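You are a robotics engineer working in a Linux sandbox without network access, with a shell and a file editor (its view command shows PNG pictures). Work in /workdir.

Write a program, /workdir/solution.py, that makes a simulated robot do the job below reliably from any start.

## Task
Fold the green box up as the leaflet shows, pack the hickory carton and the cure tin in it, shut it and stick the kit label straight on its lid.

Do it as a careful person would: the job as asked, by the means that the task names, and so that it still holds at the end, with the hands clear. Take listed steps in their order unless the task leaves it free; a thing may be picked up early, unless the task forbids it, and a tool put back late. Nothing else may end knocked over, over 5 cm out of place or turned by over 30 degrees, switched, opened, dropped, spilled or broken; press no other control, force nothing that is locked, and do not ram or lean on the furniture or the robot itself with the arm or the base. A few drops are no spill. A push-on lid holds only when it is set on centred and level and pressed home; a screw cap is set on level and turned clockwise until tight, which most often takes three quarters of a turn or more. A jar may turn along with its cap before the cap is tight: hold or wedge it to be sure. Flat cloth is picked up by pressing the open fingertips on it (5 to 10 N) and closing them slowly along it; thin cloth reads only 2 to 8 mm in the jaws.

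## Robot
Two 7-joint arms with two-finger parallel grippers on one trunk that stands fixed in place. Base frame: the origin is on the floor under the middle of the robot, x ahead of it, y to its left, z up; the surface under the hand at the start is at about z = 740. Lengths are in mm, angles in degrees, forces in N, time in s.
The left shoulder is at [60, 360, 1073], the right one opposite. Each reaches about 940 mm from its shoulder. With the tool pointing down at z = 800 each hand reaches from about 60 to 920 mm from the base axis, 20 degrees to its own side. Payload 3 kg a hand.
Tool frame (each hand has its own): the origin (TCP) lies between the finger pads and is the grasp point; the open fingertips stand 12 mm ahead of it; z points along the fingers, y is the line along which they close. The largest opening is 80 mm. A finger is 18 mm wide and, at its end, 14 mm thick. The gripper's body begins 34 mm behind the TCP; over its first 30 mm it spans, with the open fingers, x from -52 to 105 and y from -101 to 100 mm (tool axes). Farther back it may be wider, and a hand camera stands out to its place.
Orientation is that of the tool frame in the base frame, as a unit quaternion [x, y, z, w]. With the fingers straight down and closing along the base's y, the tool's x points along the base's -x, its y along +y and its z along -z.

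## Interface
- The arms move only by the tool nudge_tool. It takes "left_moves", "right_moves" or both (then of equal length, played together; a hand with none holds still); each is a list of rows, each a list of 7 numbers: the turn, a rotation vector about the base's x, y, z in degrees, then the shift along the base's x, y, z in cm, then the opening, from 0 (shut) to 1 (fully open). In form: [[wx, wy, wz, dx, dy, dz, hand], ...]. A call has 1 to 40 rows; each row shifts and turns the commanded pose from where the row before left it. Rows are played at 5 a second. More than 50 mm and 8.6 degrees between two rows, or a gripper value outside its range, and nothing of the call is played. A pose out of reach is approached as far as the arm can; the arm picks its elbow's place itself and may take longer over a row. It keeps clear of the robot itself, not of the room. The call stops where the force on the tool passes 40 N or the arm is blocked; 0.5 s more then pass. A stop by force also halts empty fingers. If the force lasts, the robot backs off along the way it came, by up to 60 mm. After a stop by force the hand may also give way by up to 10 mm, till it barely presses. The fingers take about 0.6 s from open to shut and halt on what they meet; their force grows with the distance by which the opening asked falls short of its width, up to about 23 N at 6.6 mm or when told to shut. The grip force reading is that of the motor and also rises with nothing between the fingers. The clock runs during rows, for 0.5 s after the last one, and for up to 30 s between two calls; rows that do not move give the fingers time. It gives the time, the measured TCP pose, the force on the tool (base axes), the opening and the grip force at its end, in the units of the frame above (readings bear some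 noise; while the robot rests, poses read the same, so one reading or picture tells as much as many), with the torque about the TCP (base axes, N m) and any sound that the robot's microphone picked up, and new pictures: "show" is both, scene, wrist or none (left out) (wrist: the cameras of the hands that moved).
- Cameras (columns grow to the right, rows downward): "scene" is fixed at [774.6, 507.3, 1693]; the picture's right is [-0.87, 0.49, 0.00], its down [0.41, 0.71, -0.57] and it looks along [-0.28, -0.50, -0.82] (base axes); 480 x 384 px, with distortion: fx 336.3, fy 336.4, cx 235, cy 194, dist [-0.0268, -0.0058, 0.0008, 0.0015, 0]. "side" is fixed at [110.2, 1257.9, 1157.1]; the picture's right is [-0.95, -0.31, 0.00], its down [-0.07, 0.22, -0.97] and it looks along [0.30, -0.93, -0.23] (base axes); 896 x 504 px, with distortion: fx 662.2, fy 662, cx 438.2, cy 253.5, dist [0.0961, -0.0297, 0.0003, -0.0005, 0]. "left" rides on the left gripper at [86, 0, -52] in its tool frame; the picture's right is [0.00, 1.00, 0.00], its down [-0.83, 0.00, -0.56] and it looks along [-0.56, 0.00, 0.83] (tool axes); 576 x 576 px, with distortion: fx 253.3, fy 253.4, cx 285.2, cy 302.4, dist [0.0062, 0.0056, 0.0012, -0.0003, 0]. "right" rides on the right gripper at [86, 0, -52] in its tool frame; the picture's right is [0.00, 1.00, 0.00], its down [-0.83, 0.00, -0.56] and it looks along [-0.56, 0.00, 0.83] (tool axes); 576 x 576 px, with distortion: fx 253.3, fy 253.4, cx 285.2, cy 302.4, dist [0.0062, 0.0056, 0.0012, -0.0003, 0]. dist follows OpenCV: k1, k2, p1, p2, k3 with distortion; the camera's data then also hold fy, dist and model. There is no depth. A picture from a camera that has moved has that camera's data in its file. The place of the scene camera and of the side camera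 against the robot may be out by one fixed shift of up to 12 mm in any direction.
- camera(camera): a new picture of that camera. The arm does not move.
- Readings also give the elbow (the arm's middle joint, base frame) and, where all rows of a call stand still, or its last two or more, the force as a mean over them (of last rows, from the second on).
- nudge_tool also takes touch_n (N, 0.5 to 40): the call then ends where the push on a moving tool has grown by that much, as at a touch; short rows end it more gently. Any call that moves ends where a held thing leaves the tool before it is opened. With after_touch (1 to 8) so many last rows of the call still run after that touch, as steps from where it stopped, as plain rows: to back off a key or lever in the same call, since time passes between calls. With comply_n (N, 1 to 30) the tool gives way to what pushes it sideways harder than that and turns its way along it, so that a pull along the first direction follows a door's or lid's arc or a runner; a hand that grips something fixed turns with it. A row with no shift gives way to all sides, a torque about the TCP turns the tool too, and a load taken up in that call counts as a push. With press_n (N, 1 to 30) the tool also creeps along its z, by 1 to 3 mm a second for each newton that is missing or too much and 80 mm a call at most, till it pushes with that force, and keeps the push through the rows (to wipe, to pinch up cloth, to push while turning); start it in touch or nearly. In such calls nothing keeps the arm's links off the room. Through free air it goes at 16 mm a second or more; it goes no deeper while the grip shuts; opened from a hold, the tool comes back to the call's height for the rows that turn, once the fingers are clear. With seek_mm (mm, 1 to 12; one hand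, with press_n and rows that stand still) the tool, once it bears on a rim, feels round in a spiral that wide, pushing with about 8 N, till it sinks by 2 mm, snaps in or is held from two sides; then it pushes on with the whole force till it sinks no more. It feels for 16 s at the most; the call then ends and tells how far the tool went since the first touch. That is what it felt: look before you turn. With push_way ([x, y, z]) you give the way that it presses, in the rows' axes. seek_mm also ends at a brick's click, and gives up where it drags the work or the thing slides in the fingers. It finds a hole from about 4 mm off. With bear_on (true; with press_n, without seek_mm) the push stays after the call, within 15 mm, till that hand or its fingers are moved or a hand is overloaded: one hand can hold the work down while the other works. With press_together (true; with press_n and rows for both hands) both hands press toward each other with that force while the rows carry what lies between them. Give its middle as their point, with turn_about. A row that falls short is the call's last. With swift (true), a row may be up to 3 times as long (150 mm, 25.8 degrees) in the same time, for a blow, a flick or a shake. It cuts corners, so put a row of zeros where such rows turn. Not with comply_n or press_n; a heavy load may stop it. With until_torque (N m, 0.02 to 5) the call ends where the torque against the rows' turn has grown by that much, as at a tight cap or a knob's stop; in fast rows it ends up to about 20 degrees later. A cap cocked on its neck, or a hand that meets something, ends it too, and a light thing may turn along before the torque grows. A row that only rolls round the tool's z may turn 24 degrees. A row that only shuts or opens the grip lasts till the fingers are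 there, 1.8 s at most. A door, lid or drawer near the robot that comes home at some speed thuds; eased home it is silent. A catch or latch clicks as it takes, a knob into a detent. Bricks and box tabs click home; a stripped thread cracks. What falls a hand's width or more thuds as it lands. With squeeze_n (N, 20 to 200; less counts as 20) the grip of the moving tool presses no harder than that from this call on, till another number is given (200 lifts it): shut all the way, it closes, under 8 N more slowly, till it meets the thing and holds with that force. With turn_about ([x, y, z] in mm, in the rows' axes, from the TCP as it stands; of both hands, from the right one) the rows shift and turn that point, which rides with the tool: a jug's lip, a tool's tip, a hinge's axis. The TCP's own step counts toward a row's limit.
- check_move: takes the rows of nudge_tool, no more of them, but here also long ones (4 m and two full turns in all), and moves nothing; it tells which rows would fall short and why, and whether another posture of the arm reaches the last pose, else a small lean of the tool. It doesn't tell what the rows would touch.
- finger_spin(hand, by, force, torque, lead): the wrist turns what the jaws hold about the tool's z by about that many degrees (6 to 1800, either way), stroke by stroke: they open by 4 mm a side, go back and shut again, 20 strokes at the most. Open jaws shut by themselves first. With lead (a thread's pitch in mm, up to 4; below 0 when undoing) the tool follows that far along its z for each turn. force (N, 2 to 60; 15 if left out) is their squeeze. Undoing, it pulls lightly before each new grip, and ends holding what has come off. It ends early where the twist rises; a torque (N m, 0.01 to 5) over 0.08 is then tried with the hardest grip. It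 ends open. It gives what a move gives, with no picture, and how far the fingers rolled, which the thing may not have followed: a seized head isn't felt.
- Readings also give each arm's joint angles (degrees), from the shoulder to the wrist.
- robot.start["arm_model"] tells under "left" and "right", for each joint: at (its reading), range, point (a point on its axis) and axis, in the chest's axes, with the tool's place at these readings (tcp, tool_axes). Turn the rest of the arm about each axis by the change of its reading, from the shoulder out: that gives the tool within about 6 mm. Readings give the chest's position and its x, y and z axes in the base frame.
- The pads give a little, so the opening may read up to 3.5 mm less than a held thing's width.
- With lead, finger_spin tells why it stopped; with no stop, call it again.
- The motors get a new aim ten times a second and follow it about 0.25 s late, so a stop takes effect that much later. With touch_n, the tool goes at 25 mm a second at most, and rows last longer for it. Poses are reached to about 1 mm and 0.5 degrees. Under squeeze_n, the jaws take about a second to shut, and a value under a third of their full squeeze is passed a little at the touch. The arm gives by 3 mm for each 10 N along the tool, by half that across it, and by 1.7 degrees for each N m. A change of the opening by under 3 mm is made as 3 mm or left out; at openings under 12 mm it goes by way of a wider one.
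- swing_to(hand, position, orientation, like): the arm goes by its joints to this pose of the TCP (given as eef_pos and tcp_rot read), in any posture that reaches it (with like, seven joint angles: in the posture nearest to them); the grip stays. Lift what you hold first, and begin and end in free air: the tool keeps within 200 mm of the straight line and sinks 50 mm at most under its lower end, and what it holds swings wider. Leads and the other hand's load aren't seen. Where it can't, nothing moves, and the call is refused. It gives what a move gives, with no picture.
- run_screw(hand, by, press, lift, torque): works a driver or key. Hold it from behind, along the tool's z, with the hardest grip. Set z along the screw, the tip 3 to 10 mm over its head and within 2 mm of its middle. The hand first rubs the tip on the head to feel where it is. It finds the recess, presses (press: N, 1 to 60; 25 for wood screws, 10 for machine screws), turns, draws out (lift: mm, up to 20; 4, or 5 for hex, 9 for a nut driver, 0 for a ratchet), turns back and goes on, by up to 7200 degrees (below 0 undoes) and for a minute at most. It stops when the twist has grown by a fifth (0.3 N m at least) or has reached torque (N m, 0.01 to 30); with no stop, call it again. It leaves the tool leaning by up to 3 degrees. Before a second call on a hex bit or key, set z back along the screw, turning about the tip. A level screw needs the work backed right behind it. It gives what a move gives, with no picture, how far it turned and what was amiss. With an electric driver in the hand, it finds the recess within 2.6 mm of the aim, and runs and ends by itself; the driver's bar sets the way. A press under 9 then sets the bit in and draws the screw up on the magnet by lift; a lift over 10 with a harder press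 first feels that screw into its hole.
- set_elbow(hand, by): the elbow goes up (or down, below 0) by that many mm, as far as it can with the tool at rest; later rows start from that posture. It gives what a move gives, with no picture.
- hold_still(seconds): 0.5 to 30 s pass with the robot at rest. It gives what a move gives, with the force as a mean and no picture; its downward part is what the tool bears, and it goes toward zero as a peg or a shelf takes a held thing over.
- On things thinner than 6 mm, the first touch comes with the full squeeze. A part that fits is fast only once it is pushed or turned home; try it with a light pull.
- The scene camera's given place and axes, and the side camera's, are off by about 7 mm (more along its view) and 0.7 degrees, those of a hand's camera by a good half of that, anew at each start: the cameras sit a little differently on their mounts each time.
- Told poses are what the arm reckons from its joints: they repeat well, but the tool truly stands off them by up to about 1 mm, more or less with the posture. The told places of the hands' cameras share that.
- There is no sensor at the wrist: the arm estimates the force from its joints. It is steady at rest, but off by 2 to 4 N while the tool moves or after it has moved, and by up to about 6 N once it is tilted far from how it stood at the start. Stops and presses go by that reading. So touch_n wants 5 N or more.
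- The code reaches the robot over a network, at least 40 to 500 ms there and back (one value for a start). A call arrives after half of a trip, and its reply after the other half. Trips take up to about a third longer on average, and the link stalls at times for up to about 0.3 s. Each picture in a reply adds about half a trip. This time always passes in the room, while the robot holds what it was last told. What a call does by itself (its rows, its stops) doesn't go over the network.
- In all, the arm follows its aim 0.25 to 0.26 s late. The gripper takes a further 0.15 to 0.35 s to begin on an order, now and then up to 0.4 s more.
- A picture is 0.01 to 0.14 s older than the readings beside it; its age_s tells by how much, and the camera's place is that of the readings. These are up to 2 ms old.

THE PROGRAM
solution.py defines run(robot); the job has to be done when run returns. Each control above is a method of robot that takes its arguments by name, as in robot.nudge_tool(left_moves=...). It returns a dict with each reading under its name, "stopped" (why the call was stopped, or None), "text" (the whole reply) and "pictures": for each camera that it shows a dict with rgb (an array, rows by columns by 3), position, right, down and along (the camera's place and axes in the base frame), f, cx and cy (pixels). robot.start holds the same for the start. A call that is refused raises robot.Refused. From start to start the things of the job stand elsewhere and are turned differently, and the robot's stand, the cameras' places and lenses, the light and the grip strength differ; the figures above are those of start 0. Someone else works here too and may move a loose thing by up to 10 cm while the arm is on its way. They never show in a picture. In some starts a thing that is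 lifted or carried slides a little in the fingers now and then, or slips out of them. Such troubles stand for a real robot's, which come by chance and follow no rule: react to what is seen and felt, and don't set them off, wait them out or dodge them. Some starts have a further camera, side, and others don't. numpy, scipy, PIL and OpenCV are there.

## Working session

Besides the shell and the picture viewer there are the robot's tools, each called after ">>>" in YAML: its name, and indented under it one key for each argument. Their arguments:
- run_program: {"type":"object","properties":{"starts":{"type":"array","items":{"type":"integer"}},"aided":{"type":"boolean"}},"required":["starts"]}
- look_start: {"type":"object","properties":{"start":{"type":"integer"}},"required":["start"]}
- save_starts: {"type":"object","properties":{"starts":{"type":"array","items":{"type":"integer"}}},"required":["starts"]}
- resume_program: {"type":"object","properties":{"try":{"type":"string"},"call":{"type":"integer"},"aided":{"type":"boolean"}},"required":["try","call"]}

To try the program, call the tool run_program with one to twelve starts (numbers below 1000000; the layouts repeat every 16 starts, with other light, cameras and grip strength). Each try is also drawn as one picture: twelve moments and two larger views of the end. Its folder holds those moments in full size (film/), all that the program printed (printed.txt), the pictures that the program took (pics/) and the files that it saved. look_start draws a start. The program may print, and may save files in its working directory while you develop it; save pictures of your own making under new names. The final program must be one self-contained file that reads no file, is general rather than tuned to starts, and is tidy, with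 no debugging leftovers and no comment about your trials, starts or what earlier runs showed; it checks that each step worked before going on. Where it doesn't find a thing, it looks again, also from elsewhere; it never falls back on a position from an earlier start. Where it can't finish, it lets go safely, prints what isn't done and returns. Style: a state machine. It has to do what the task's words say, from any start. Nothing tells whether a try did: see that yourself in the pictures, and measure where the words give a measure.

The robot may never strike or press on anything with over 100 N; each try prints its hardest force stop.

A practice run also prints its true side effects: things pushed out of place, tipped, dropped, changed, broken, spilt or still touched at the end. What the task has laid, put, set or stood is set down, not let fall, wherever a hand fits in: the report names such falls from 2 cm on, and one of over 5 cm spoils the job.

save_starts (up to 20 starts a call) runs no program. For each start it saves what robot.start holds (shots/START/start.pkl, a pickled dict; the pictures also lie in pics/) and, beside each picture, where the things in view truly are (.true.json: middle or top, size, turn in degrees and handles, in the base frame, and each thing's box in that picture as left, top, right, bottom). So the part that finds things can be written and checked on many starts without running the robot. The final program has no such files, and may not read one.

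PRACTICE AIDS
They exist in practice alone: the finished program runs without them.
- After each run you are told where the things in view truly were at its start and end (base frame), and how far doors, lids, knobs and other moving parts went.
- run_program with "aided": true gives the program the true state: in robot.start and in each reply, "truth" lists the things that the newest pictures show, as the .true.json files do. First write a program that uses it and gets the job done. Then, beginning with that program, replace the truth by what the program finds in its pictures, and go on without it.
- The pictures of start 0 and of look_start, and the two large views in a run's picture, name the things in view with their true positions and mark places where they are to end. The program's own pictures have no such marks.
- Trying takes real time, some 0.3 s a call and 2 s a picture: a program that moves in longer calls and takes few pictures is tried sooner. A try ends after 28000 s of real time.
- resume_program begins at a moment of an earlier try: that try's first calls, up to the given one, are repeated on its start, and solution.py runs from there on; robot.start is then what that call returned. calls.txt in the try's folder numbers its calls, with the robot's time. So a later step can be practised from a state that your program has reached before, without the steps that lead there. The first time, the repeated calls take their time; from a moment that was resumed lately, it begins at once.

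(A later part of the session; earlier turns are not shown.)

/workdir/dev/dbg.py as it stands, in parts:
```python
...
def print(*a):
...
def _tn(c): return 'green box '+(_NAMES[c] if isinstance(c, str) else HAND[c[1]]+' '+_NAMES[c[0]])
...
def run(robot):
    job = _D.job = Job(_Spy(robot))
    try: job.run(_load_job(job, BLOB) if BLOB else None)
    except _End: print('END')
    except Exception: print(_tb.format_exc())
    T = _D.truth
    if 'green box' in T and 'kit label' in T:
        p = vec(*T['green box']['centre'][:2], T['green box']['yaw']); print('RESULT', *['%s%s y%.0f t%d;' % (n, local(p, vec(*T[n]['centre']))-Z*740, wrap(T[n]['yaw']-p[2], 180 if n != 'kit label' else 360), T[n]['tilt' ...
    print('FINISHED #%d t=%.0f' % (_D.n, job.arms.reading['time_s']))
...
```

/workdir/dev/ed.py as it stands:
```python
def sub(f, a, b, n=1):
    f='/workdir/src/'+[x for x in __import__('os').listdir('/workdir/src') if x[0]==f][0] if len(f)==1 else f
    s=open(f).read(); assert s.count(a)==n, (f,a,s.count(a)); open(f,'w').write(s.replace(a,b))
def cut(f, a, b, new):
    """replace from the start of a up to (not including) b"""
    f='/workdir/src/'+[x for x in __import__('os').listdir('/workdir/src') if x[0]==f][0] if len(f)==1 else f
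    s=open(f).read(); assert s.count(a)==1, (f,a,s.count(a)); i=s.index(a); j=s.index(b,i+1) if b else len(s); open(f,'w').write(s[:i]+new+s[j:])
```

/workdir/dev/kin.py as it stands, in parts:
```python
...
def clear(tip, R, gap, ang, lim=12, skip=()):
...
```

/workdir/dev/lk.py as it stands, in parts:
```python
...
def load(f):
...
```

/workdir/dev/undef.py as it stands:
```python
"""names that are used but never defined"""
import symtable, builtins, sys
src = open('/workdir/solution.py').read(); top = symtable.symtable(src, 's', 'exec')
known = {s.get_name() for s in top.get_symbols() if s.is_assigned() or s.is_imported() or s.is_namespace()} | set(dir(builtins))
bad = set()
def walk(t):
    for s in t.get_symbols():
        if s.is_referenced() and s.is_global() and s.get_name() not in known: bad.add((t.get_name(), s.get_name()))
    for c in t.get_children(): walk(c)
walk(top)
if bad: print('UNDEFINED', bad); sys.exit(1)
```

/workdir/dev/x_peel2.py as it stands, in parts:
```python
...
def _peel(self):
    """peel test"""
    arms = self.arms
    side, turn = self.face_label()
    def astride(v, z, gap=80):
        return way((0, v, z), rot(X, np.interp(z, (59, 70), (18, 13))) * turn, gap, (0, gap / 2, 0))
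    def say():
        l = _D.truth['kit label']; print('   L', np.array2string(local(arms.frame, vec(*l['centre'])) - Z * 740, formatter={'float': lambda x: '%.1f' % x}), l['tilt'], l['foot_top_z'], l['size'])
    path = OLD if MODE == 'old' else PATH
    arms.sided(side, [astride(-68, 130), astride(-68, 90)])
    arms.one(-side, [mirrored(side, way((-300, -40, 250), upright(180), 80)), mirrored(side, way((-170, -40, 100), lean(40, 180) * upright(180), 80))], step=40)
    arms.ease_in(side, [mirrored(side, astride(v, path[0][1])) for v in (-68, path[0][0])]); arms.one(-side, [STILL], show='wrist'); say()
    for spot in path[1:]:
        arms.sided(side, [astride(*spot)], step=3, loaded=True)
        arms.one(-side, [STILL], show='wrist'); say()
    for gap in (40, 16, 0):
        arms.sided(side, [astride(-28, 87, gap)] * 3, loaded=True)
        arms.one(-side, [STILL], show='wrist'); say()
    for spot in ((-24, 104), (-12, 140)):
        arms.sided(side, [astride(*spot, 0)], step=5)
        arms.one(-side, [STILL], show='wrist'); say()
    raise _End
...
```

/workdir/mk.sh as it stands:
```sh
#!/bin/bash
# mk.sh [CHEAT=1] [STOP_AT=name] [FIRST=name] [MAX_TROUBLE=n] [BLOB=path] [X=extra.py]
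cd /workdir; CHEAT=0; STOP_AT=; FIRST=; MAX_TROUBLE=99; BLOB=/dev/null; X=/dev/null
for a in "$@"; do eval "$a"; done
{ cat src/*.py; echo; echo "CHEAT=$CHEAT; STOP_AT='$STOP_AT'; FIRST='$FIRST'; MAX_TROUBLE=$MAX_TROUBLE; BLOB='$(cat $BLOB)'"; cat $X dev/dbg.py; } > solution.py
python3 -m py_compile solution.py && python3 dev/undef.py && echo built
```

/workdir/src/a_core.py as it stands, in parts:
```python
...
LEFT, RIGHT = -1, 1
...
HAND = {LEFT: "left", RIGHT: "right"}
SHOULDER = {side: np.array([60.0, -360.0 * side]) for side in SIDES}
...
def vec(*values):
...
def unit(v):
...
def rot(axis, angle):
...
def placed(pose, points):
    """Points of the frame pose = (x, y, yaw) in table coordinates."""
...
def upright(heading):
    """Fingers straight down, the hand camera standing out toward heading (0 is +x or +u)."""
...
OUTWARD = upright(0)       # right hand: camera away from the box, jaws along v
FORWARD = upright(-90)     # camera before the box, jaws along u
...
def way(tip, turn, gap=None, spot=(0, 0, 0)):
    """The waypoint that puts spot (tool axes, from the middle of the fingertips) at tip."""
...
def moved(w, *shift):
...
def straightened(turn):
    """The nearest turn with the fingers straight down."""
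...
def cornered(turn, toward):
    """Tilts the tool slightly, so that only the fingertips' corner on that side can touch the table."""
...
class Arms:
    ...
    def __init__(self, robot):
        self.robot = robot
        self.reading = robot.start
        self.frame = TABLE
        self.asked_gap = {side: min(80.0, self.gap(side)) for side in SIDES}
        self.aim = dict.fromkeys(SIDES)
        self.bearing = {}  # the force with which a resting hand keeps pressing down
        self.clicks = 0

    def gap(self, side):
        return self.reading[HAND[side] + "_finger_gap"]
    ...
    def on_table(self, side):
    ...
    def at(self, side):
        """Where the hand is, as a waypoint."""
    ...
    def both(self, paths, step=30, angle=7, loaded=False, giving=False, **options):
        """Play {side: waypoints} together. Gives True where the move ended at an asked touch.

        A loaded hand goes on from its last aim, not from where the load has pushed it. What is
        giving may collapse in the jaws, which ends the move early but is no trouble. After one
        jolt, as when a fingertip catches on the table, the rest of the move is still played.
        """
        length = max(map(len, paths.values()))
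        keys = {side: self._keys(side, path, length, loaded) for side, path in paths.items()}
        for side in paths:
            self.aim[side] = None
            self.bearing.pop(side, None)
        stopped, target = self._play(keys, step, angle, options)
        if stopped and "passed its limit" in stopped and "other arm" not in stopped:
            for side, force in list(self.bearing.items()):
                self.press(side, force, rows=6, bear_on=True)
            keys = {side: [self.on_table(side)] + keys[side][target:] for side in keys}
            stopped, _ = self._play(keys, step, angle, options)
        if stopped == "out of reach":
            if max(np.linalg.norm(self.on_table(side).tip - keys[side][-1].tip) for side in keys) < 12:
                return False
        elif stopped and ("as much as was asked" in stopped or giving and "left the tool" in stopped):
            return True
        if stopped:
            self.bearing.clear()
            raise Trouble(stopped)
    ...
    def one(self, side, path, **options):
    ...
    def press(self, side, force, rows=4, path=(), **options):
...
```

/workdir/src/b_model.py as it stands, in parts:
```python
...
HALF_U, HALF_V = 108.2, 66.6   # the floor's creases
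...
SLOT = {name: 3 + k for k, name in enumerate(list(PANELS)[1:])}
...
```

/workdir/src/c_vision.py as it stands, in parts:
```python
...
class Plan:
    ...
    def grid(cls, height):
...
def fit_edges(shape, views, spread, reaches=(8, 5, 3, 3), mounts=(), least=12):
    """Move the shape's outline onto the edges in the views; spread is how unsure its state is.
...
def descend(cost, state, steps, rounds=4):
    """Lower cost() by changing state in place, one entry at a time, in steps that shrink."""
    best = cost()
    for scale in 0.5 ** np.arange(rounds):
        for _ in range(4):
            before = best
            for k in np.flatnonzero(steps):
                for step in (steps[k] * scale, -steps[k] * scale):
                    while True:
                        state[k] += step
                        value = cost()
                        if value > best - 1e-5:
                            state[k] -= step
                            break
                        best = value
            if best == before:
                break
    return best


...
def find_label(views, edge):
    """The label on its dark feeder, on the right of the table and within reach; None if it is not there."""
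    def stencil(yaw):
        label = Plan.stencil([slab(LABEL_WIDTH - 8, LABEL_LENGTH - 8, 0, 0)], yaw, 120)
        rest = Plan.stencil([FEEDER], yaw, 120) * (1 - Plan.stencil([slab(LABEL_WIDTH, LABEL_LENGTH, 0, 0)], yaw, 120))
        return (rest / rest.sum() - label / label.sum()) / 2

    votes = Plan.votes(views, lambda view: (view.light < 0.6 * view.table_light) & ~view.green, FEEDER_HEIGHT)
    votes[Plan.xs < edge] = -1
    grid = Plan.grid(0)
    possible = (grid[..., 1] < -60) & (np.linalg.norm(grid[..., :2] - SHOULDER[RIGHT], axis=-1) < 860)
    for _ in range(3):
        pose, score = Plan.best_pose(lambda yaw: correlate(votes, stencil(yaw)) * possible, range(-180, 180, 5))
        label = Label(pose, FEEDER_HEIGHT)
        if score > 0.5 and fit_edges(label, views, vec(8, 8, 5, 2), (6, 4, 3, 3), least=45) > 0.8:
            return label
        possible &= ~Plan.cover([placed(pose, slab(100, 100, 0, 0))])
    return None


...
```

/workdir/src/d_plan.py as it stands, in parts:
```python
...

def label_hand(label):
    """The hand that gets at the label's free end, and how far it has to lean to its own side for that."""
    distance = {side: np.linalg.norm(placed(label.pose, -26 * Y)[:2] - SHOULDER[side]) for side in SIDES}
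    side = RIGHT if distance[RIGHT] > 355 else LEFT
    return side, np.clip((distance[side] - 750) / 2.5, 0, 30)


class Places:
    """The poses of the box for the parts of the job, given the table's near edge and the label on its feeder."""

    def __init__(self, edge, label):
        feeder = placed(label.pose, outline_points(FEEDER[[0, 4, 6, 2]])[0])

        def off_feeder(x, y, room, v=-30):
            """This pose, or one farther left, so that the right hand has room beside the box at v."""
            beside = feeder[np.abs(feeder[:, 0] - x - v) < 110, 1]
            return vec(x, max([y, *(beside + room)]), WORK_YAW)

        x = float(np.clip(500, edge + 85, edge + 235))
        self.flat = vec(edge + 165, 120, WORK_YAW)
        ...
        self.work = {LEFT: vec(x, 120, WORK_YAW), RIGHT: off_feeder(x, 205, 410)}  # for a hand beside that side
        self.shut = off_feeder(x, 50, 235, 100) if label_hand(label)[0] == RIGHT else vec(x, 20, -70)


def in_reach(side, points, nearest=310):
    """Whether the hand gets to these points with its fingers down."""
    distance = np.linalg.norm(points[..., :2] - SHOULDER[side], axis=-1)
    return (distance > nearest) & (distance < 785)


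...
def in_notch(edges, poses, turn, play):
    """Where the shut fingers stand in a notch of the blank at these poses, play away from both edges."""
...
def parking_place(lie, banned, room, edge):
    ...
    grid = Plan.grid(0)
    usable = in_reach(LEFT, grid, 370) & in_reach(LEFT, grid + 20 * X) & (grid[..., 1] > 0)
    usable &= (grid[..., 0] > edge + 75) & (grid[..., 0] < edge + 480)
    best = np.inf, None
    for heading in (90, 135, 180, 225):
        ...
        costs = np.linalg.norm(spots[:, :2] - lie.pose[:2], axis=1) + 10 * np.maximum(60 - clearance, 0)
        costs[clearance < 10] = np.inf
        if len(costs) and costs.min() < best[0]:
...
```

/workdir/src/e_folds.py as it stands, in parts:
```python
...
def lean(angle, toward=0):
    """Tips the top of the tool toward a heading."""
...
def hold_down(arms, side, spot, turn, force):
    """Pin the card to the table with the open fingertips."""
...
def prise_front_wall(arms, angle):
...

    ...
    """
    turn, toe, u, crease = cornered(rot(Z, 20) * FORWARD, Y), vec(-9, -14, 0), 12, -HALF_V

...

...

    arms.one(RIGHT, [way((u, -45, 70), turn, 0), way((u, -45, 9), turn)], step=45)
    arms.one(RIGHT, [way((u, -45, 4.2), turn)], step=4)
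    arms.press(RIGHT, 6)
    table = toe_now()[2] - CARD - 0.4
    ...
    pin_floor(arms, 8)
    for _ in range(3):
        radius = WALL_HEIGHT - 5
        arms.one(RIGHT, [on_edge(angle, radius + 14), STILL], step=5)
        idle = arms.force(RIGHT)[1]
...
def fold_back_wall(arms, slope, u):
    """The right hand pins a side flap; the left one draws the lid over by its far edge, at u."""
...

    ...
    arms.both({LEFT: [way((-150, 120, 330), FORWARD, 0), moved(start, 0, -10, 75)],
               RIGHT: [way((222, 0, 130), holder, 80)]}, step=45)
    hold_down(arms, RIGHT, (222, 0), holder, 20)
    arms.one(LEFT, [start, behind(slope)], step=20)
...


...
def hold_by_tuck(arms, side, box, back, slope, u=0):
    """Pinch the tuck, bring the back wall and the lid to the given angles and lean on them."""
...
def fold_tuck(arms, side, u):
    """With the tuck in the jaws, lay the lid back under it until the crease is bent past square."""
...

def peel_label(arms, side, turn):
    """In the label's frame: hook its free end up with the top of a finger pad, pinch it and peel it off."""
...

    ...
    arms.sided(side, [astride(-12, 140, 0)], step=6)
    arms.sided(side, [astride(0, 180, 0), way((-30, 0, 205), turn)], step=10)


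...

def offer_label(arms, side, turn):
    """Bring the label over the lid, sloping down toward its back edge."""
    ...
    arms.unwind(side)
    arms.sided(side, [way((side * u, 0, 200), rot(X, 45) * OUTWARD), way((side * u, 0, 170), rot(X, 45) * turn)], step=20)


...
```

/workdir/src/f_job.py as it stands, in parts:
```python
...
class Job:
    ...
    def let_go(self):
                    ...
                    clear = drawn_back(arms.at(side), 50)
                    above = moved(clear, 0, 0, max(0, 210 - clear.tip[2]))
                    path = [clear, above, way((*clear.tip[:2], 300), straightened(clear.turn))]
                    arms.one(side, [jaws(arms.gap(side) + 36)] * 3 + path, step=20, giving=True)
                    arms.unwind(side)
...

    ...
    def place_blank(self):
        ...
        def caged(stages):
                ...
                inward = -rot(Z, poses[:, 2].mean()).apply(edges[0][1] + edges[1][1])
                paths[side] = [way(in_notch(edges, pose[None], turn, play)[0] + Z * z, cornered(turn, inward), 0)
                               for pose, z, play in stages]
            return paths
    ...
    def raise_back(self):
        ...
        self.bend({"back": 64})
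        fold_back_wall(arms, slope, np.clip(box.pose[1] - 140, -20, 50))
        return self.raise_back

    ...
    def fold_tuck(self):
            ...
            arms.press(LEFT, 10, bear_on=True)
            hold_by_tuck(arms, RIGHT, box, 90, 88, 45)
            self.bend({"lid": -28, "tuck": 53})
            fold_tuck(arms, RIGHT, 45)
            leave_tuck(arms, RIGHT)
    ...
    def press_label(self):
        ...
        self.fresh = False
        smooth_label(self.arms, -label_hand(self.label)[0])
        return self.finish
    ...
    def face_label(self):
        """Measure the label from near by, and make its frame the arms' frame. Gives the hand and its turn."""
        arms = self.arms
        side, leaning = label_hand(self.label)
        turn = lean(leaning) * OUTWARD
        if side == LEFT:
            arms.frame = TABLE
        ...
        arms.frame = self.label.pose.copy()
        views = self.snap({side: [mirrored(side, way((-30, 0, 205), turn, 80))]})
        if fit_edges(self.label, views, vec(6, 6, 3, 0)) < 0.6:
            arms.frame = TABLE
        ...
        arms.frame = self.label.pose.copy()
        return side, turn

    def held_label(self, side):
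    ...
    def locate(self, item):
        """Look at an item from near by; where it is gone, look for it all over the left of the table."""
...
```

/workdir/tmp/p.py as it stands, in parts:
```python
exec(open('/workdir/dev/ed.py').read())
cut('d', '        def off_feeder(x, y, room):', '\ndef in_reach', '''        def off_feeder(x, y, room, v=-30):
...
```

```bash
cd /workdir && python3 - <<'E'
exec(open('/workdir/dev/ed.py').read())
# jolts
sub('a','''        self.clicks = 0

''','''        self.jolts = Counter()
        self.clicks = 0

''')
sub('a','''            for side, force in list(self.bearing.items()):
                self.press(side, force, rows=6, bear_on=True)
            keys = {side: [self.on_table(side)] + keys[side][target:] for side in keys}
''','''            rise = {side: 0.5 * (HAND[side] in stopped) for side in keys}
            self.jolts.update(side for side in keys if rise[side])
            for side, force in list(self.bearing.items()):
                self.press(side, force, rows=6, bear_on=True)
            keys = {side: [self.on_table(side)] + [moved(w, 0, 0, rise[side]) for w in keys[side][target:]]
                    for side in keys}
''')
sub('a','''jolt, as when a fingertip catches on the table, the rest of the move is still played.''','''jolt, as when a fingertip catches on the table, the rest of the move is played a little higher.''')
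sub('f','''                paths[side] = [way(in_notch(edges, pose[None], turn, play)[0] + Z * z, cornered(turn, inward), 0)
''','''                rise = 0.4 * min(arms.jolts[side], 2)
                paths[side] = [way(in_notch(edges, pose[None], turn, play)[0] + Z * (z + rise), cornered(turn, inward), 0)
''')
# prise leaning
sub('e','''turn, toe, u, crease = cornered(rot(Z, 20) * FORWARD, Y), vec(-9, -14, 0), 12, -HALF_V''','''turn, toe, u, crease = lean(10) * cornered(rot(Z, 20) * FORWARD, Y), vec(-9, -14, 0), 15, -HALF_V''')
sub('e','''    arms.one(RIGHT, [way((u, -45, 70), turn, 0), way((u, -45, 9), turn)], step=45)
    arms.one(RIGHT, [way((u, -45, 4.2), turn)], step=4)
''','''    arms.one(RIGHT, [way((u, -35, z), turn, 0, toe) for z in (70, 8.5)], step=45)
    arms.one(RIGHT, [way((u, -35, 3.5), turn, spot=toe)], step=4)
''')
# back wall
sub('e','''               RIGHT: [way((222, 0, 130), holder, 80)]}, step=45)
    hold_down(arms, RIGHT, (222, 0), holder, 20)''','''               RIGHT: [way((229, 0, 130), holder, 80)]}, step=45)
    hold_down(arms, RIGHT, (229, 0), holder, 20)''')
sub('f','''        fold_back_wall(arms, slope, np.clip(box.pose[1] - 140, -20, 50))
''','''        u = next((u for u in (-20, 0, 20) if in_reach(LEFT, placed(box.pose, vec(u, -165, 0)), 285)), 35)
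        fold_back_wall(arms, slope, u)
''')
# reach
sub('d','''def in_reach(side, points, nearest=310):
    """Whether the hand gets to these points with its fingers down."""
    distance = np.linalg.norm(points[..., :2] - SHOULDER[side], axis=-1)
    return (distance > nearest) & (distance < 785)
''','''def in_reach(side, points, nearest=310, farthest=785):
    """Whether the hand gets to these points with its fingers down."""
    distance = from_shoulder(side, points)
    return (distance > nearest) & (distance < farthest)


def drawn_in(side, w, farthest):
    """A waypoint on the table, taken toward the shoulder where it lies farther out than that."""
    excess = max(0, from_shoulder(side, w.tip) - farthest)
    return moved(w, *excess * unit(SHOULDER[side] - w.tip[:2]), 0)
''')
cut('d','def label_hand','class Places','''def from_shoulder(side, points):
    return np.linalg.norm(points[..., :2] - SHOULDER[side], axis=-1)


def label_hand(label):
    """The hand that gets at the label's free end."""
    return RIGHT if from_shoulder(RIGHT, placed(label.pose, -26 * Y)) > 355 else LEFT


''')
sub('d','label_hand(label)[0] == RIGHT','label_hand(label) == RIGHT')
sub('d','''    usable = in_reach(LEFT, grid, 370) & in_reach(LEFT, grid + 20 * X) & (grid[..., 1] > 0)
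''','''    usable = in_reach(LEFT, grid, 370, 755) & (grid[..., 1] > 0)
''')
sub('d','''        costs[clearance < 10] = np.inf''','''        costs += 2 * np.maximum(from_shoulder(LEFT, spots) - 660, 0)
        costs[clearance < 10] = np.inf''')
sub('f','''                    above = moved(clear, 0, 0, max(0, 210 - clear.tip[2]))
                    path = [clear, above, way((*clear.tip[:2], 300), straightened(clear.turn))]
''','''                    above = drawn_in(side, moved(clear, 0, 0, max(0, 210 - clear.tip[2])), 750)
                    path = [clear, above, drawn_in(side, way((*clear.tip[:2], 300), straightened(clear.turn)), 720)]
''')
sub('f','''        side, turn = self.face_label()
        peel_label(arms, side, turn)
''','''        side = self.face_label()
        peel_label(arms, side)
''')
sub('f','offer_label(arms, side, turn)','offer_label(arms, side)')
sub('f','-label_hand(self.label)[0]','-label_hand(self.label)')
sub('f','''Gives the hand and its turn."""
        arms = self.arms
        side, leaning = label_hand(self.label)
        turn = lean(leaning) * OUTWARD
''','''Gives the hand that peels it."""
        arms, side = self.arms, label_hand(self.label)
''')
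sub('f','''way((-30, 0, 205), turn, 80))]})
        if fit_edges(self.label, views, vec(6, 6, 3, 0)) < 0.6:''','''way((-30, 0, 205), OUTWARD, 80))]})
        if fit_edges(self.label, views, vec(6, 6, 3, 0)) < 0.75:''')
sub('f','''        return side, turn
''','''        return side
''')
sub('e','def peel_label(arms, side, turn):','def peel_label(arms, side):')
sub('e','(18, 13))) * turn, gap','(18, 13))) * OUTWARD, gap')
sub('e','way((-30, 0, 205), turn)]','way((-30, 0, 205), OUTWARD)]')
sub('e','def offer_label(arms, side, turn):','def offer_label(arms, side):')
sub('e','''[way((side * u, 0, 200), rot(X, 45) * OUTWARD), way((side * u, 0, 170), rot(X, 45) * turn)]''','''[way((side * u, 0, z), rot(X, 45) * OUTWARD) for z in (200, 170)]''')
sub('c','(np.linalg.norm(grid[..., :2] - SHOULDER[RIGHT], axis=-1) < 860)','(from_shoulder(RIGHT, grid) < 860)')
sub('f','''        for _ in range(3):
            pose, size = self.lies[item]
''','''        for _ in range(4):
            pose, size = self.lies[item]
            if from_shoulder(LEFT, pose) > 768:
                draw_item_in(arms, self.lies[item])
                self.locate(item)
                continue
''')
sub('e','''def peel_label''','''def draw_item_in(arms, lie):
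    """On the table: press on an item that lies too far out to be gripped, and slide it toward the left shoulder."""
    inward = SHOULDER[LEFT] - lie.pose[:2]
    heading = np.degrees(np.arctan2(inward[1], inward[0]))
    top = way((*lie.pose[:2] + 10 * unit(inward), lie.size[2]), lean(20, heading) * upright(heading), 20)
    arms.one(LEFT, [drawn_in(LEFT, moved(top, 0, 0, 120), 740), moved(top, 0, 0, 25)])
    if arms.one(LEFT, [moved(top, 0, 0, -5)], step=3, touch_n=6):
        arms.press(LEFT, 8, rows=0, path=[drawn_in(LEFT, arms.at(LEFT), 715)], step=8)
    arms.one(LEFT, [drawn_in(LEFT, moved(arms.at(LEFT), 0, 0, 80), 760)])


def peel_label''')
E
sed -i 's/side, turn = self.face_label()/side, turn = self.face_label(), OUTWARD/' dev/x_peel2.py
./mk.sh && for k in 2 3 12 14; do python3 dev/dry.py $k hands 2>&1 | tail -14; done
```

```text
built
  pinch_front_wall<raise_sides   hands 999 arm 358 margin 6 l j4 err 0 j6 4l fast 10 
  raise_side_flap                hands  20 arm  78 margin 11 l j4 err 1 j6 5l fast 14 
  hold_by_tuck<roll              hands 999 arm 277 margin 37 l j4 err 0 j6 53l fast 9 l[-46 8 60 127 -8 53 -71]
  curl_side_flap                 hands  50 arm  98 margin 16 l j4 err 1 j6 9r fast 7 
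  roll                           hands  47 arm 134 margin 25 l j4 err 1 j6 33l fast 8 l[-51 6 66 128 -6 55 -72]
  seat_side_wall                 hands   2 arm  68 margin 18 l j4 err 1 j6 9l fast 9 
  leave_side_wall                hands  22 arm  85 margin 13 l j4 err 1 j6 12l fast 6 
  unpinch<leave_tuck             hands  46 arm 112 margin 24 l j4 err 1 j6 33r fast 5 l[-48 20 60 108 -14 78 -72]
  look<roll                      hands 999 arm 365 margin 15 l j4 err 1 j6 30r fast 17 l[-70 5 62 114 -1 77 -98]
  pinch_front_wall<fold_tuck     hands 999 arm 319 margin 4 l j4 err 0 j6 6l fast 11 
  look<fold_tuck                 hands 999 arm 275 margin 0 l j4 err 3 j6 24l fast 15 
  shut_lid                       hands  35 arm  89 margin 23 r j7 err 1 j6 29l fast 12 l[-19 -8 65 145 12 39 -34]
  lay_label                      hands  38 arm  80 margin 7 l j4 err 0 j6 19l fast 17 
  press_on_lid<lay_label         hands  24 arm  80 margin 51 r j7 err 1 j6 73r fast 6 
  fold_back_ear                  hands  13 arm 105 margin 22 l j4 err 1 j6 5r fast 14 
  fold_front_ear                 hands  12 arm  85 margin 3 l j4 err 1 j6 6l fast 14 
  pinch_front_wall<raise_sides   hands 999 arm 352 margin 7 l j4 err 0 j6 5l fast 10 
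  raise_side_flap                FEEDER 26 r body
  raise_side_flap                hands  20 arm  78 margin 11 l j4 err 1 j6 6l fast 13 
  curl_side_flap                 FEEDER 19 r body
  curl_side_flap                 hands  50 arm  98 margin 16 l j4 err 1 j6 9r fast 7 
  seat_side_wall                 hands   2 arm  68 margin 18 l j4 err 1 j6 9l fast 10 
  leave_side_wall                hands  22 arm  85 margin 14 l j4 err 1 j6 12l fast 6 
  fold_wing                      hands  95 arm 179 margin 32 l j4 err 1 j6 5r fast 18 r[-29 46 66 125 87 18 -163]
  pinch_front_wall<fold_tuck     hands 999 arm 327 margin 3 l j4 err 1 j6 9l fast 10 
  shut_lid                       hands  35 arm  94 margin 23 l j4 err 1 j6 12l fast 12 
  lay_label                      hands  34 arm  80 margin 23 r j4 err 1 j6 16r fast 19 
  press_on_lid<lay_label         hands  24 arm  80 margin 58 l j7 err 1 j6 64l fast 4 
  place_blank                    hands 999 arm 281 margin 11 r j7 err 1 j6 4l fast 10 l[-46 -18 76 154 28 33 5]
  fold_front_wall                hands  10 arm 116 margin 28 l j4 err 1 j6 5r fast 15 
  fold_back_ear                  hands  13 arm 105 margin 30 l j4 err 1 j6 9r fast 12 
  fold_front_ear                 hands  12 arm  89 margin 10 l j4 err 1 j6 9l fast 13 
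  pinch_front_wall<raise_sides   hands 999 arm 363 margin 14 l j4 err 0 j6 9l fast 9 
  raise_side_flap                hands  20 arm  79 margin 19 l j4 err 1 j6 10l fast 11 
  curl_side_flap                 hands  50 arm  98 margin 25 l j4 err 1 j6 15r fast 7 
  seat_side_wall                 hands   2 arm  68 margin 27 l j4 err 1 j6 14l fast 7 
  leave_side_wall                hands  22 arm  85 margin 22 l j4 err 1 j6 16l fast 5 
  fold_wing                      hands  95 arm 179 margin 39 r j2 err 1 j6 13r fast 15 r[-19 58 61 111 82 23 -163]
  shut_lid                       FEEDER 30 r body
  shut_lid                       hands  35 arm  92 margin 27 r j7 err 1 j6 11l fast 12 
  lay_label                      hands  34 arm  80 margin 30 r j4 err 0 j6 17r fast 17 
  press_on_lid<lay_label         hands  24 arm  80 margin 52 l j2 err 1 j6 70l fast 6 
  fold_back_ear                  hands  13 arm 105 margin 27 l j4 err 1 j6 8r fast 12 
  fold_front_ear                 hands  12 arm  89 margin 7 l j4 err 1 j6 9l fast 13 
  pinch_front_wall<raise_sides   hands 999 arm 349 margin 11 l j4 err 0 j6 7l fast 9 
  raise_side_flap                hands  20 arm  78 margin 15 l j4 err 1 j6 9l fast 12 
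  curl_side_flap                 hands  50 arm  98 margin 21 l j4 err 1 j6 13r fast 7 
  seat_side_wall                 hands   2 arm  68 margin 23 l j4 err 1 j6 12l fast 8 
  leave_side_wall                hands  22 arm  85 margin 19 l j4 err 1 j6 15l fast 5 
  fold_wing                      hands  95 arm 179 margin 26 r j2 err 1 j6 3r fast 16 r[-19 72 71 107 75 8 -165]
  hold_by_tuck<fold_tuck         hands  49 arm 125 margin -0 r j4 err 2 j6 56r fast 25 
  shut_lid                       FEEDER 22 r body
  shut_lid                       hands  35 arm  92 margin 25 l j4 err 1 j6 10l fast 13 
  peel_label                     hands 999 arm 543 margin 26 r j4 err 1 j6 0r fast 9 
  lay_label                      hands  34 arm  80 margin 29 r j4 err 0 j6 18r fast 17 
  press_on_lid<lay_label         hands  24 arm  80 margin 57 l j2 err 1 j6 67l fast 5 
```

```bash
cd /workdir && grep -n "seat_side_wall\|leave_side\|^STATE roll" runs/122_start174/log.txt | tail -12 | sed -E 's/ J\[[^]]*\]\[[^]]*\]//' | cut -c1-240; for f in runs/118_start16[78] runs/122_start171; do echo $f; grep -h "click" $f/log.txt | sed -E 's/ J\[[^]]*\]\[[^]]*\]//' | cut -c1-220; grep RESULT $f/log.txt; done
```

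```text
256:  #209 seat_side_wall:1340 t=597 | r[103.3 -27.5 21.7] F[2 -2 21] g12.0 || heard: click, click ## F=87 B=87 lid=8 tk=5 box[-0 -14] y0
258:  #211 seat_side_wall:1342 t=601 | (l F[-0 -1 7]) | r[103.4 -27.8 21.8] F[-1 -2 16] g13.8 ## F=87 B=87 lid=8 tk=6 box[-0 -14] y0
260:  #213 leave_side_wall:1349 t=607 | r[106.1 -28.1 24.2] F[-2 1 -1] g27.6 ## F=87 B=86 lid=-13 tk=3 box[-1 -7] y0 tilt1
261:  #214 leave_side_wall:1350 t=609 | r[220.2 -40.8 170.1] F[-2 1 -2] g27.6 ## B=86 lid=-13 tk=3 Lbe=82 box[-0 -7] y0 tilt2
263:STATE roll_right #215 t=613
267:STATE roll_left #217 t=620
279:  #229 seat_side_wall:1332 t=649 | l[-90.7 -28.3 34.9] F[1 0 6] g42.3 | (r F[1 1 9]) ## F=90 LT=99 LI=36 box[-1 1] y0
288:  #238 seat_side_wall:1340 t=671 | l[-105.2 -27.3 28.8] F[-1 -8 22] g9.4 | (r F[-0 2 8]) ## F=90 LT=80 LI=100 box[0 1] y0
290:  #240 seat_side_wall:1342 t=675 | l[-104.0 -28.2 22.6] F[0 -6 15] g14.5 | (r F[-1 2 7]) ## F=90 LT=84 LI=96 box[-1 1] y0
291:  #241 leave_side_wall:1349 t=677 | l[-105.4 -28.6 27.6] F[1 0 1] g28.3 | (r F[3 0 9]) ## F=90 LT=84 LI=95 box[-1 0] y0
292:  #242 leave_side_wall:1350 t=680 | l[-219.9 -40.2 169.8] F[1 -0 1] g28.3 | (r F[-0 0 8]) ## F=90 B=89 LT=84 box[-1 0] y0
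294:STATE roll_left #243 t=684
runs/118_start167
  #168 seat_side_wall:1273 t=449 | r[103.9 -27.1 23.0] F[5 -1 16] g14.3 || heard: click, click ## F=84 B=84 lid=17 RT=80 RI=100 box[-0 -3] y-1
  #188 seat_side_wall:1271 t=500 | l[-104.3 -27.9 28.1] F[-1 -7 21] g9.5 || heard: click, click ## F=90 LT=80 LI=100 RT=82 RI=97 box[0 1] y0
RESULT kit label[18 1 66] y0 t2; cure tin[-42 3 13] y-90 t0; hickory carton[41 5 13] y-89 t0; RT=82 RI=98
runs/118_start168
  #178 play:1261 t=454 | r[105.3 -29.0 22.7] F[3 -4 10] g14.4 || heard: click, click ## F=86 B=85 lid=16 RT=80 RI=100 box[1 -1] y-1
  #199 play:1261 t=505 | l[-105.1 -27.8 29.0] F[0 1 1] g13.9 || heard: click, click ## F=90 LT=80 LI=99 RT=84 RI=95 box[1 -0] y0
RESULT kit label[321 193 75] y26 t0; cure tin[-43 2 13] y-90 t0; hickory carton[41 3 13] y-90 t0; RT=84 RI=95
runs/122_start171
  #175 seat_side_wall:1342 t=444 | (l F[-4 -1 7]) | r[104.3 -27.2 22.8] F[7 0 16] g14.4 || heard: click, click ## F=86 B=84 lid=16 RT=80 RI=99 box[1 -3] y-0
  #195 seat_side_wall:1340 t=493 | l[-105.4 -27.1 21.4] F[-4 -5 21] g9.9 | (r F[6 1 10]) || heard: click, click ## F=90 RT=84 RI=95 box[0 1] y0
RESULT kit label[20 2 66] y1 t2; cure tin[-44 3 13] y-87 t0; hickory carton[42 5 13] y-89 t0; RT=84 RI=95
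```

```bash
cd /workdir && sed -n '280,296p' runs/122_start174/log.txt | sed -E 's/ J\[[^]]*\]\[[^]]*\]//' | cut -c1-200; grep RESULT runs/122_start174/log.txt; grep -h RESULT runs/1[012]*/log.txt | grep -c . ; python3 - <<'E'
import pickle,glob
d=pickle.load(open(sorted(glob.glob('/workdir/runs/122_start174/look*.pkl'))[-1],'rb'))
for k,v in d['truth'].items():
    if 'left inner' in k or 'left wall top' in k or k=='green box' or 'box lid' in k: print(v)
E
```

```text
  #230 play:1330 t=652 | l[-106.1 -28.4 30.7] F[1 0 2] g13.8 | (r F[-1 -0 10]) STOP: stopped in row 9 (left hand): the held thing left the tool; the commanded pose is now the measured one ## F=90 LT=6
  #231 play:1330 t=654 | l[-105.1 -27.6 29.9] F[1 0 2] g12.4 | (r F[-0 -0 9]) STOP: stopped in row 4 (left hand): the held thing left the tool; the commanded pose is now the measured one ## F=90 LT=77
  #232 play:1330 t=657 | l[-105.4 -27.4 29.5] F[0 -1 2] g14.5 | (r F[1 1 9]) ## F=90 LT=79 LI=100 box[0 1] y0
  #233 play:1330 t=659 | l[-106.4 -28.0 28.1] F[1 -0 3] g12.4 | (r F[-1 1 9]) ## F=90 LT=79 LI=100 box[-1 1] y0
  #234 play:1330 t=662 | l[-105.3 -27.7 28.7] F[0 -0 2] g14.3 | (r F[3 -1 11]) || heard: click, click ## F=90 LT=79 LI=100 box[0 0] y0
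  #235 play:1330 t=664 | l[-103.5 -27.6 27.4] F[-4 0 4] g11.0 | (r F[1 -0 10]) ## F=90 LT=80 LI=99 box[0 1] y0
  #236 play:1330 t=667 | l[-105.6 -27.5 28.8] F[1 -1 1] g14.3 | (r F[2 -0 10]) ## F=90 LT=80 LI=99 box[0 1] y0
  #237 play:1330 t=669 | l[-105.5 -27.5 28.9] F[1 -2 3] g9.4 | (r F[-0 0 9]) ## F=90 LT=80 LI=100 box[-1 1] y0
  #238 seat_side_wall:1340 t=671 | l[-105.2 -27.3 28.8] F[-1 -8 22] g9.4 | (r F[-0 2 8]) ## F=90 LT=80 LI=100 box[0 1] y0
  #239 play:1330 t=673 | l[-104.7 -28.5 25.6] F[1 -0 2] g14.5 | (r F[-1 0 10]) ## F=90 LT=80 LI=99 box[0 1] y0
  #240 seat_side_wall:1342 t=675 | l[-104.0 -28.2 22.6] F[0 -6 15] g14.5 | (r F[-1 2 7]) ## F=90 LT=84 LI=96 box[-1 1] y0
  #241 leave_side_wall:1349 t=677 | l[-105.4 -28.6 27.6] F[1 0 1] g28.3 | (r F[3 0 9]) ## F=90 LT=84 LI=95 box[-1 0] y0
  #242 leave_side_wall:1350 t=680 | l[-219.9 -40.2 169.8] F[1 -0 1] g28.3 | (r F[-0 0 8]) ## F=90 B=89 LT=84 box[-1 0] y0
  #243 unpinch:1115 t=684 | r[217.1 -102.0 126.2] F[-2 1 -1] g44.9 ## LT=84 LI=95 box[-1 0] y0
STATE roll_left #243 t=684
  #244 snap:1570 t=688 | l[-249.9 19.3 360.1] F[0 -1 0] g80.0 | r[250.4 19.6 360.5] F[-1 1 -2] g79.8 ## lid=-10 tk=4 LT=84 LI=95 box[-1 0] y0
LOOK #244 q=0.63 [501 120 -90] cpu0.7 err[0.7 -0.8 0.1] F=90 B=90 lid=-11 tk=4 LT=90(84) LI=90(95)
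RESULT kit label[20 1 66] y0 t2; cure tin[-41 2 13] y-89 t0; hickory carton[43 3 13] y-90 t0; LT=84 LI=95
39
{'name': 'green box', 'centre': [501.0, 75.0, 741.0], 'size': [216.0, 133.0, 3.0], 'yaw': -90.0, 'tilt': 0, 'foot_top_z': [740.0, 743.0]}
{'name': 'green box lid', 'centre': [502.0, 75.0, 804.0], 'moves': 'turns', 'axis': [0.0, -1.0, 0.0], 'pivot': [567.0, 75.0, 806.0], 'now': 91.5, 'shut_open': [90.0, 0.0]}
{'name': 'green box left wall top', 'centre': [501.0, 180.0, 807.0], 'moves': 'turns', 'axis': [1.0, 0.0, 0.0], 'pivot': [501.0, 184.0, 806.0], 'now': 84.2, 'shut_open': [90.0, 0.0]}
{'name': 'green box left inner wall', 'centre': [501.0, 176.0, 775.0], 'handles': [[501.0, 176.0, 751.0]], 'moves': 'turns', 'axis': [1.0, 0.0, 0.0], 'pivot': [501.0, 177.0, 807.0], 'now': 95.2, 'shut_open': [90.0, 0.0]}
```

```bash
cd /workdir && python3 - <<'E'
exec(open('/workdir/dev/ed.py').read())
sub('f','hold_by_tuck(arms, RIGHT, box, 90, 88, 45)','hold_by_tuck(arms, RIGHT, box, 90, 88, 52)')
sub('f','fold_tuck(arms, RIGHT, 45)','fold_tuck(arms, RIGHT, 52)')
E
cat >> dev/dbg.py <<'E'
_fit = fit_edges
def fit_edges(shape, *a, **k):
    q = _fit(shape, *a, **k)
    if isinstance(shape, Label): print('FIT', _sys._getframe(1).f_code.co_name, '%.2f' % q, np.array2string(shape.state, formatter={'float': lambda x: '%.1f' % x}))
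    return q
E
./mk.sh BLOB=runs/122_start170/state202.bin
```

```text
built
```

>>> resume_program:
  try: "122_start170"
  call: 202
  aided: true

```text
start 170: the program ran to its end; ended at 913 s after 152 calls; force stops 1, the hardest at 40 N; side effects: none; picture: runs/126_start170/film.png
truly, at the start (base frame, mm): green box middle [510.0, -61.0, 741.0], turned -108.0 degrees; hickory carton middle [703.0, 317.0, 750.0], turned -80.0 degrees; green box inside top [513.0, -62.0, 743.0], turned -108.0 degrees; cure tin middle [487.0, 320.0, 750.0], turned 86.0 degrees; kit label middle [633.0, -425.0, 815.0], turned -74.0 degrees; green box right back ear middle [561.0, -220.0, 741.0], turned to 0.0 degrees (shut 90.0, open 0.0); green box left inner wall middle [575.0, 141.0, 741.0], turned to 0.0 degrees (shut 90.0, open 0.0); green box left front ear middle [458.0, 97.0, 741.0], turned to -0.0 degrees (shut 90.0, open 0.0); green box right lid wing middle [661.0, -237.0, 741.0], turned to 0.0 degrees (shut 90.0, open 0.0); green box left wall top middle [564.0, 107.0, 741.0], turned to 0.0 degrees (shut 90.0, open 0.0); green box right outer wall middle [466.0, -195.0, 741.0], turned to 0.0 degrees (shut 90.0, open 0.0); green box right wall top middle [455.0, -230.0, 741.0], turned to 0.0 degrees (shut 90.0, open 0.0); green box right inner wall middle [445.0, -263.0, 741.0], turned to 0.0 degrees (shut 90.0, open 0.0); green box left outer wall middle [553.0, 73.0, 741.0], turned to 0.0 degrees (shut 90.0, open 0.0); label feeder middle [657.0, -418.0, 777.0], turned -74.0 degrees; green box back wall middle [604.0, -92.0, 741.0], turned to -0.0 degrees (shut 90.0, open 0.0)
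truly, at the end (base frame, mm): green box middle [501.0, 49.0, 741.0], turned -90.0 degrees; hickory carton middle [504.0, 8.0, 753.0], turned -1.0 degrees; green box inside top [505.0, 49.0, 743.0], turned -90.0 degrees; cure tin middle [504.0, 90.0, 753.0], turned 179.0 degrees; kit label middle [502.0, 31.0, 806.0], turned -91.0 degrees; green box right wall top middle [500.0, -56.0, 807.0], turned to 89.4 degrees (shut 90.0, open 0.0); green box left wall top middle [501.0, 154.0, 807.0], turned to 88.1 degrees (shut 90.0, open 0.0); green box right lid wing middle [501.0, -47.0, 780.0], turned to 91.6 degrees (shut 90.0, open 0.0); green box right outer wall middle [500.0, -60.0, 774.0], turned to 89.6 degrees (shut 90.0, open 0.0); green box left lid wing middle [502.0, 145.0, 780.0], turned to 91.1 degrees (shut 90.0, open 0.0); green box left outer wall middle [501.0, 157.0, 774.0], turned to 89.6 degrees (shut 90.0, open 0.0); green box right inner wall middle [500.0, -52.0, 775.0], turned to 90.0 degrees (shut 90.0, open 0.0); green box right back ear middle [537.0, -56.0, 772.0], turned to 89.6 degrees (shut 90.0, open 0.0); green box left inner wall middle [501.0, 150.0, 775.0], turned to 91.3 degrees (shut 90.0, open 0.0); green box left back ear middle [537.0, 154.0, 772.0], turned to 89.6 degrees (shut 90.0, open 0.0); green box right front ear middle [464.0, -56.0, 773.0], turned to 89.6 degrees (shut 90.0, open 0.0)
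truly, parts that move: green box right back ear turns from 90 (shut) to 0 (open) degrees: 0 at the start, -3 to 165.4 on the way, 89.6 at the end; green box left inner wall turns from 90 (shut) to 0 (open) degrees: 0 at the start, 0 to 108.2 on the way, 91.3 at the end; green box left front ear turns from 90 (shut) to 0 (open) degrees: -0 at the start, -55.5 to 160.8 on the way, 89.6 at the end; green box right lid wing turns from 90 (shut) to 0 (open) degrees: 0 at the start, 0 to 166.6 on the way, 91.6 at the end; green box left wall top turns from 90 (shut) to 0 (open) degrees: 0 at the start, 0 to 99.4 on the way, 88.1 at the end; green box right outer wall turns from 90 (shut) to 0 (open) degrees: 0 at the start, 0 to 90.4 on the way, 89.6 at the end; green box right wall top turns from 90 (shut) to 0 (open) degrees: 0 at the start, -0.1 to 90.5 on the way, 89.4 at the end; green box right inner wall turns from 90 (shut) to 0 (open) degrees: 0 at the start, 0 to 109 on the way, 90 at the end
```

```bash
cd /workdir && head -24 runs/126_start170/log.txt | cut -c1-170; ./sm.sh 126; grep "FIT\|HELD\|peel_label" runs/126_start170/log.txt | sed -E 's/ J\[[^]]*\]\[[^]]*\]//; s/##.* label/label/' | cut -c1-150
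```

```text
STATE pack #202 t=535
  #203 snap:1595 t=539 | l[-250.1 19.2 361.1] F[0 -1 0] g80.0 | r[250.2 19.3 360.3] F[1 -2 -2] g79.6 ## lid=-7 LT=88 box[1 -1] y0
LOOK #203 q=0.66 [500 121 -90] cpu0.2 err[1.1 1.7 -0.0] F=90 B=90 lid=-8
  #204 snap:1595 t=543 | l[760.5 588.6 190.0] F[-1 -1 -0] g80.0 ## lid=-7 box[499 119] y-90
ITEM hickory carton (array([854, 515, 0]), 21) err[2.0 1.2 1.0]
  #205 draw_item_in:1467 t=546 | l[844.4 513.5 45.3] F[-2 0 0] g20.0 ## lid=-7 box[499 119] y-90
  #206 draw_item_in:1468 t=548 | l[844.6 513.9 24.7] F[-1 0 0] g20.0 TOUCH ## lid=-7 box[499 119] y-90
  #207 draw_item_in:1469 t=551 | l[762.8 497.2 24.2] F[1 1 8] g20.0 J[-4 48 -6 101 16 12 -11][27 -12 -6 128 21 58 -79] ## lid=-7 box[499 119] y-90
  #208 draw_item_in:1470 t=553 | l[761.5 496.8 100.4] F[0 -0 1] g20.0 ## lid=-7 box[499 119] y-90
  #209 snap:1595 t=555 | l[760.2 516.0 189.9] F[-1 -2 0] g80.0 ## lid=-7 box[499 119] y-90
ITEM hickory carton (array([774, 499, 0]), 21) err[1.0 1.0 1.0]
  #210 snap:1595 t=557 | l[773.5 498.6 80.5] F[-1 0 0] g80.0 ## lid=-7 box[499 119] y-90
ITEM hickory carton (array([774, 499, 0]), 21) err[0.5 1.0 1.0]
  #211 pick:2006 t=559 | l[774.3 499.0 29.2] F[-2 -1 1] g80.0 ## lid=-7 box[499 119] y-90
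  #212 pick:2007 t=560 | l[773.2 499.1 10.5] F[-1 -1 1] g80.0 ## lid=-7 box[499 119] y-90
  #213 pick:2008 t=563 | l[773.5 498.9 10.9] F[-1 -1 0] g50.8 ## lid=-7 box[499 119] y-90
  #214 pick:2012 t=564 | l[773.7 498.9 105.6] F[-0 -0 -2] g50.8 ## lid=-7 box[499 119] y-90
  #215 snap:1595 t=570 | l[40.9 -24.1 107.2] F[2 -1 -0] g50.8 ## F=90 B=89 lid=-7 LT=88 box[2 -1] y0
ITEM hickory carton (array([476, 81, 0]), 21) err[0.8 1.2 0.0]
  #216 pack:1856 t=574 | l[39.0 5.0 49.1] F[2 -1 0] g50.8 ## F=90 B=89 lid=-7 LT=88 box[2 -1] y0
  #217 set_down:2018 t=575 | l[40.6 4.3 34.8] F[1 -2 0] g50.8 ## F=90 B=89 lid=-7 LT=88 box[2 -1] y0
  #218 set_down:2019 t=577 | l[40.6 4.1 18.7] F[1 -1 1] g50.8 ## F=90 B=89 lid=-7 box[2 -1] y0
  #219 set_down:2020 t=579 | l[39.6 3.3 75.0] F[2 -1 -1] g63.6 ## F=90 B=89 lid=-7 LT=88 box[2 -1] y0
  #220 pack:1858 t=582 | l[-230.2 -29.6 149.9] F[2 -2 1] g63.6 ## F=90 B=89 lid=-7 LT=88 box[2 -1] y0
== 126_start170
pack#202x3 fold_wings#236x4 fold_tuck#272x2 shut#291x2 stick_label#309 press_label#331 finish#353
RESULT kit label[18 1 66] y-1 t2; cure tin[-41 3 13] y89 t0; hickory carton[41 3 13] y89 t0; 
FINISHED #354 t=913 
FIT label_on_lid 0.00 [500.1 31.5 -90.3 68.0]
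FIT face_label 1.00 [632.8 -425.0 -73.5 76.1]
  #311 peel_label:1478 t=815 | r[0.2 -28.8 99.2] F[0 -0 2] g80.0 label[0.0 0.2 75.0] y-0.5 t0
  #312 peel_label:1479 t=818 | r[-0.1 -8.1 67.9] F[0 1 -1] g80.0 label[0.0 0.2 75.0] y-0.5 t0
  #313 peel_label:1481 t=822 | r[-0.6 10.8 96.5] F[1 1 -0] g80.0 label[-0.0 10.7 93.0] y-0.5 t0
  #314 peel_label:1482 t=825 | r[0.2 -27.5 88.0] F[-2 2 1] g0.4 label[-0.3 9.7 94.0] y-0.5 t0
  #315 peel_label:1483 t=827 | r[0.3 -24.5 102.7] F[1 0 -2] g0.4 label[-0.0 10.7 101.0] y-0.5 t23
  #316 peel_label:1484 t=829 | r[0.7 -11.2 139.9] F[1 -1 -2] g0.4 label[0.2 14.8 120.0] y-0.5 t55
  #317 peel_label:1485 t=832 | r[-30.4 -0.2 204.7] F[2 0 -1] g0.4 label[-30.3 -0.2 173.0] y-0.5 t90
FIT stick_label 0.00 [632.8 -425.0 -73.5 76.1]
FIT held_label 1.00 [-0.3 32.2 0.0 7.5]
HELD [-0.3 32.2 0.0]
FIT label_on_lid 0.98 [502.2 30.2 -89.8 68.0]
```

```bash
cd /workdir && python3 - <<'E'
s=open('dev/dbg.py').read()
s=s.replace("""for c in SLOT if _tn(c) in T and abs(T[_tn(c)]['now']-90) > 4])""","""for c in SLOT if _tn(c) in T and abs(T[_tn(c)]['now']-90) > 4], T['kit label'].get('foot_top_z'))""")
open('dev/dbg.py','w').write(s)
E
./mk.sh
```

```text
built
```

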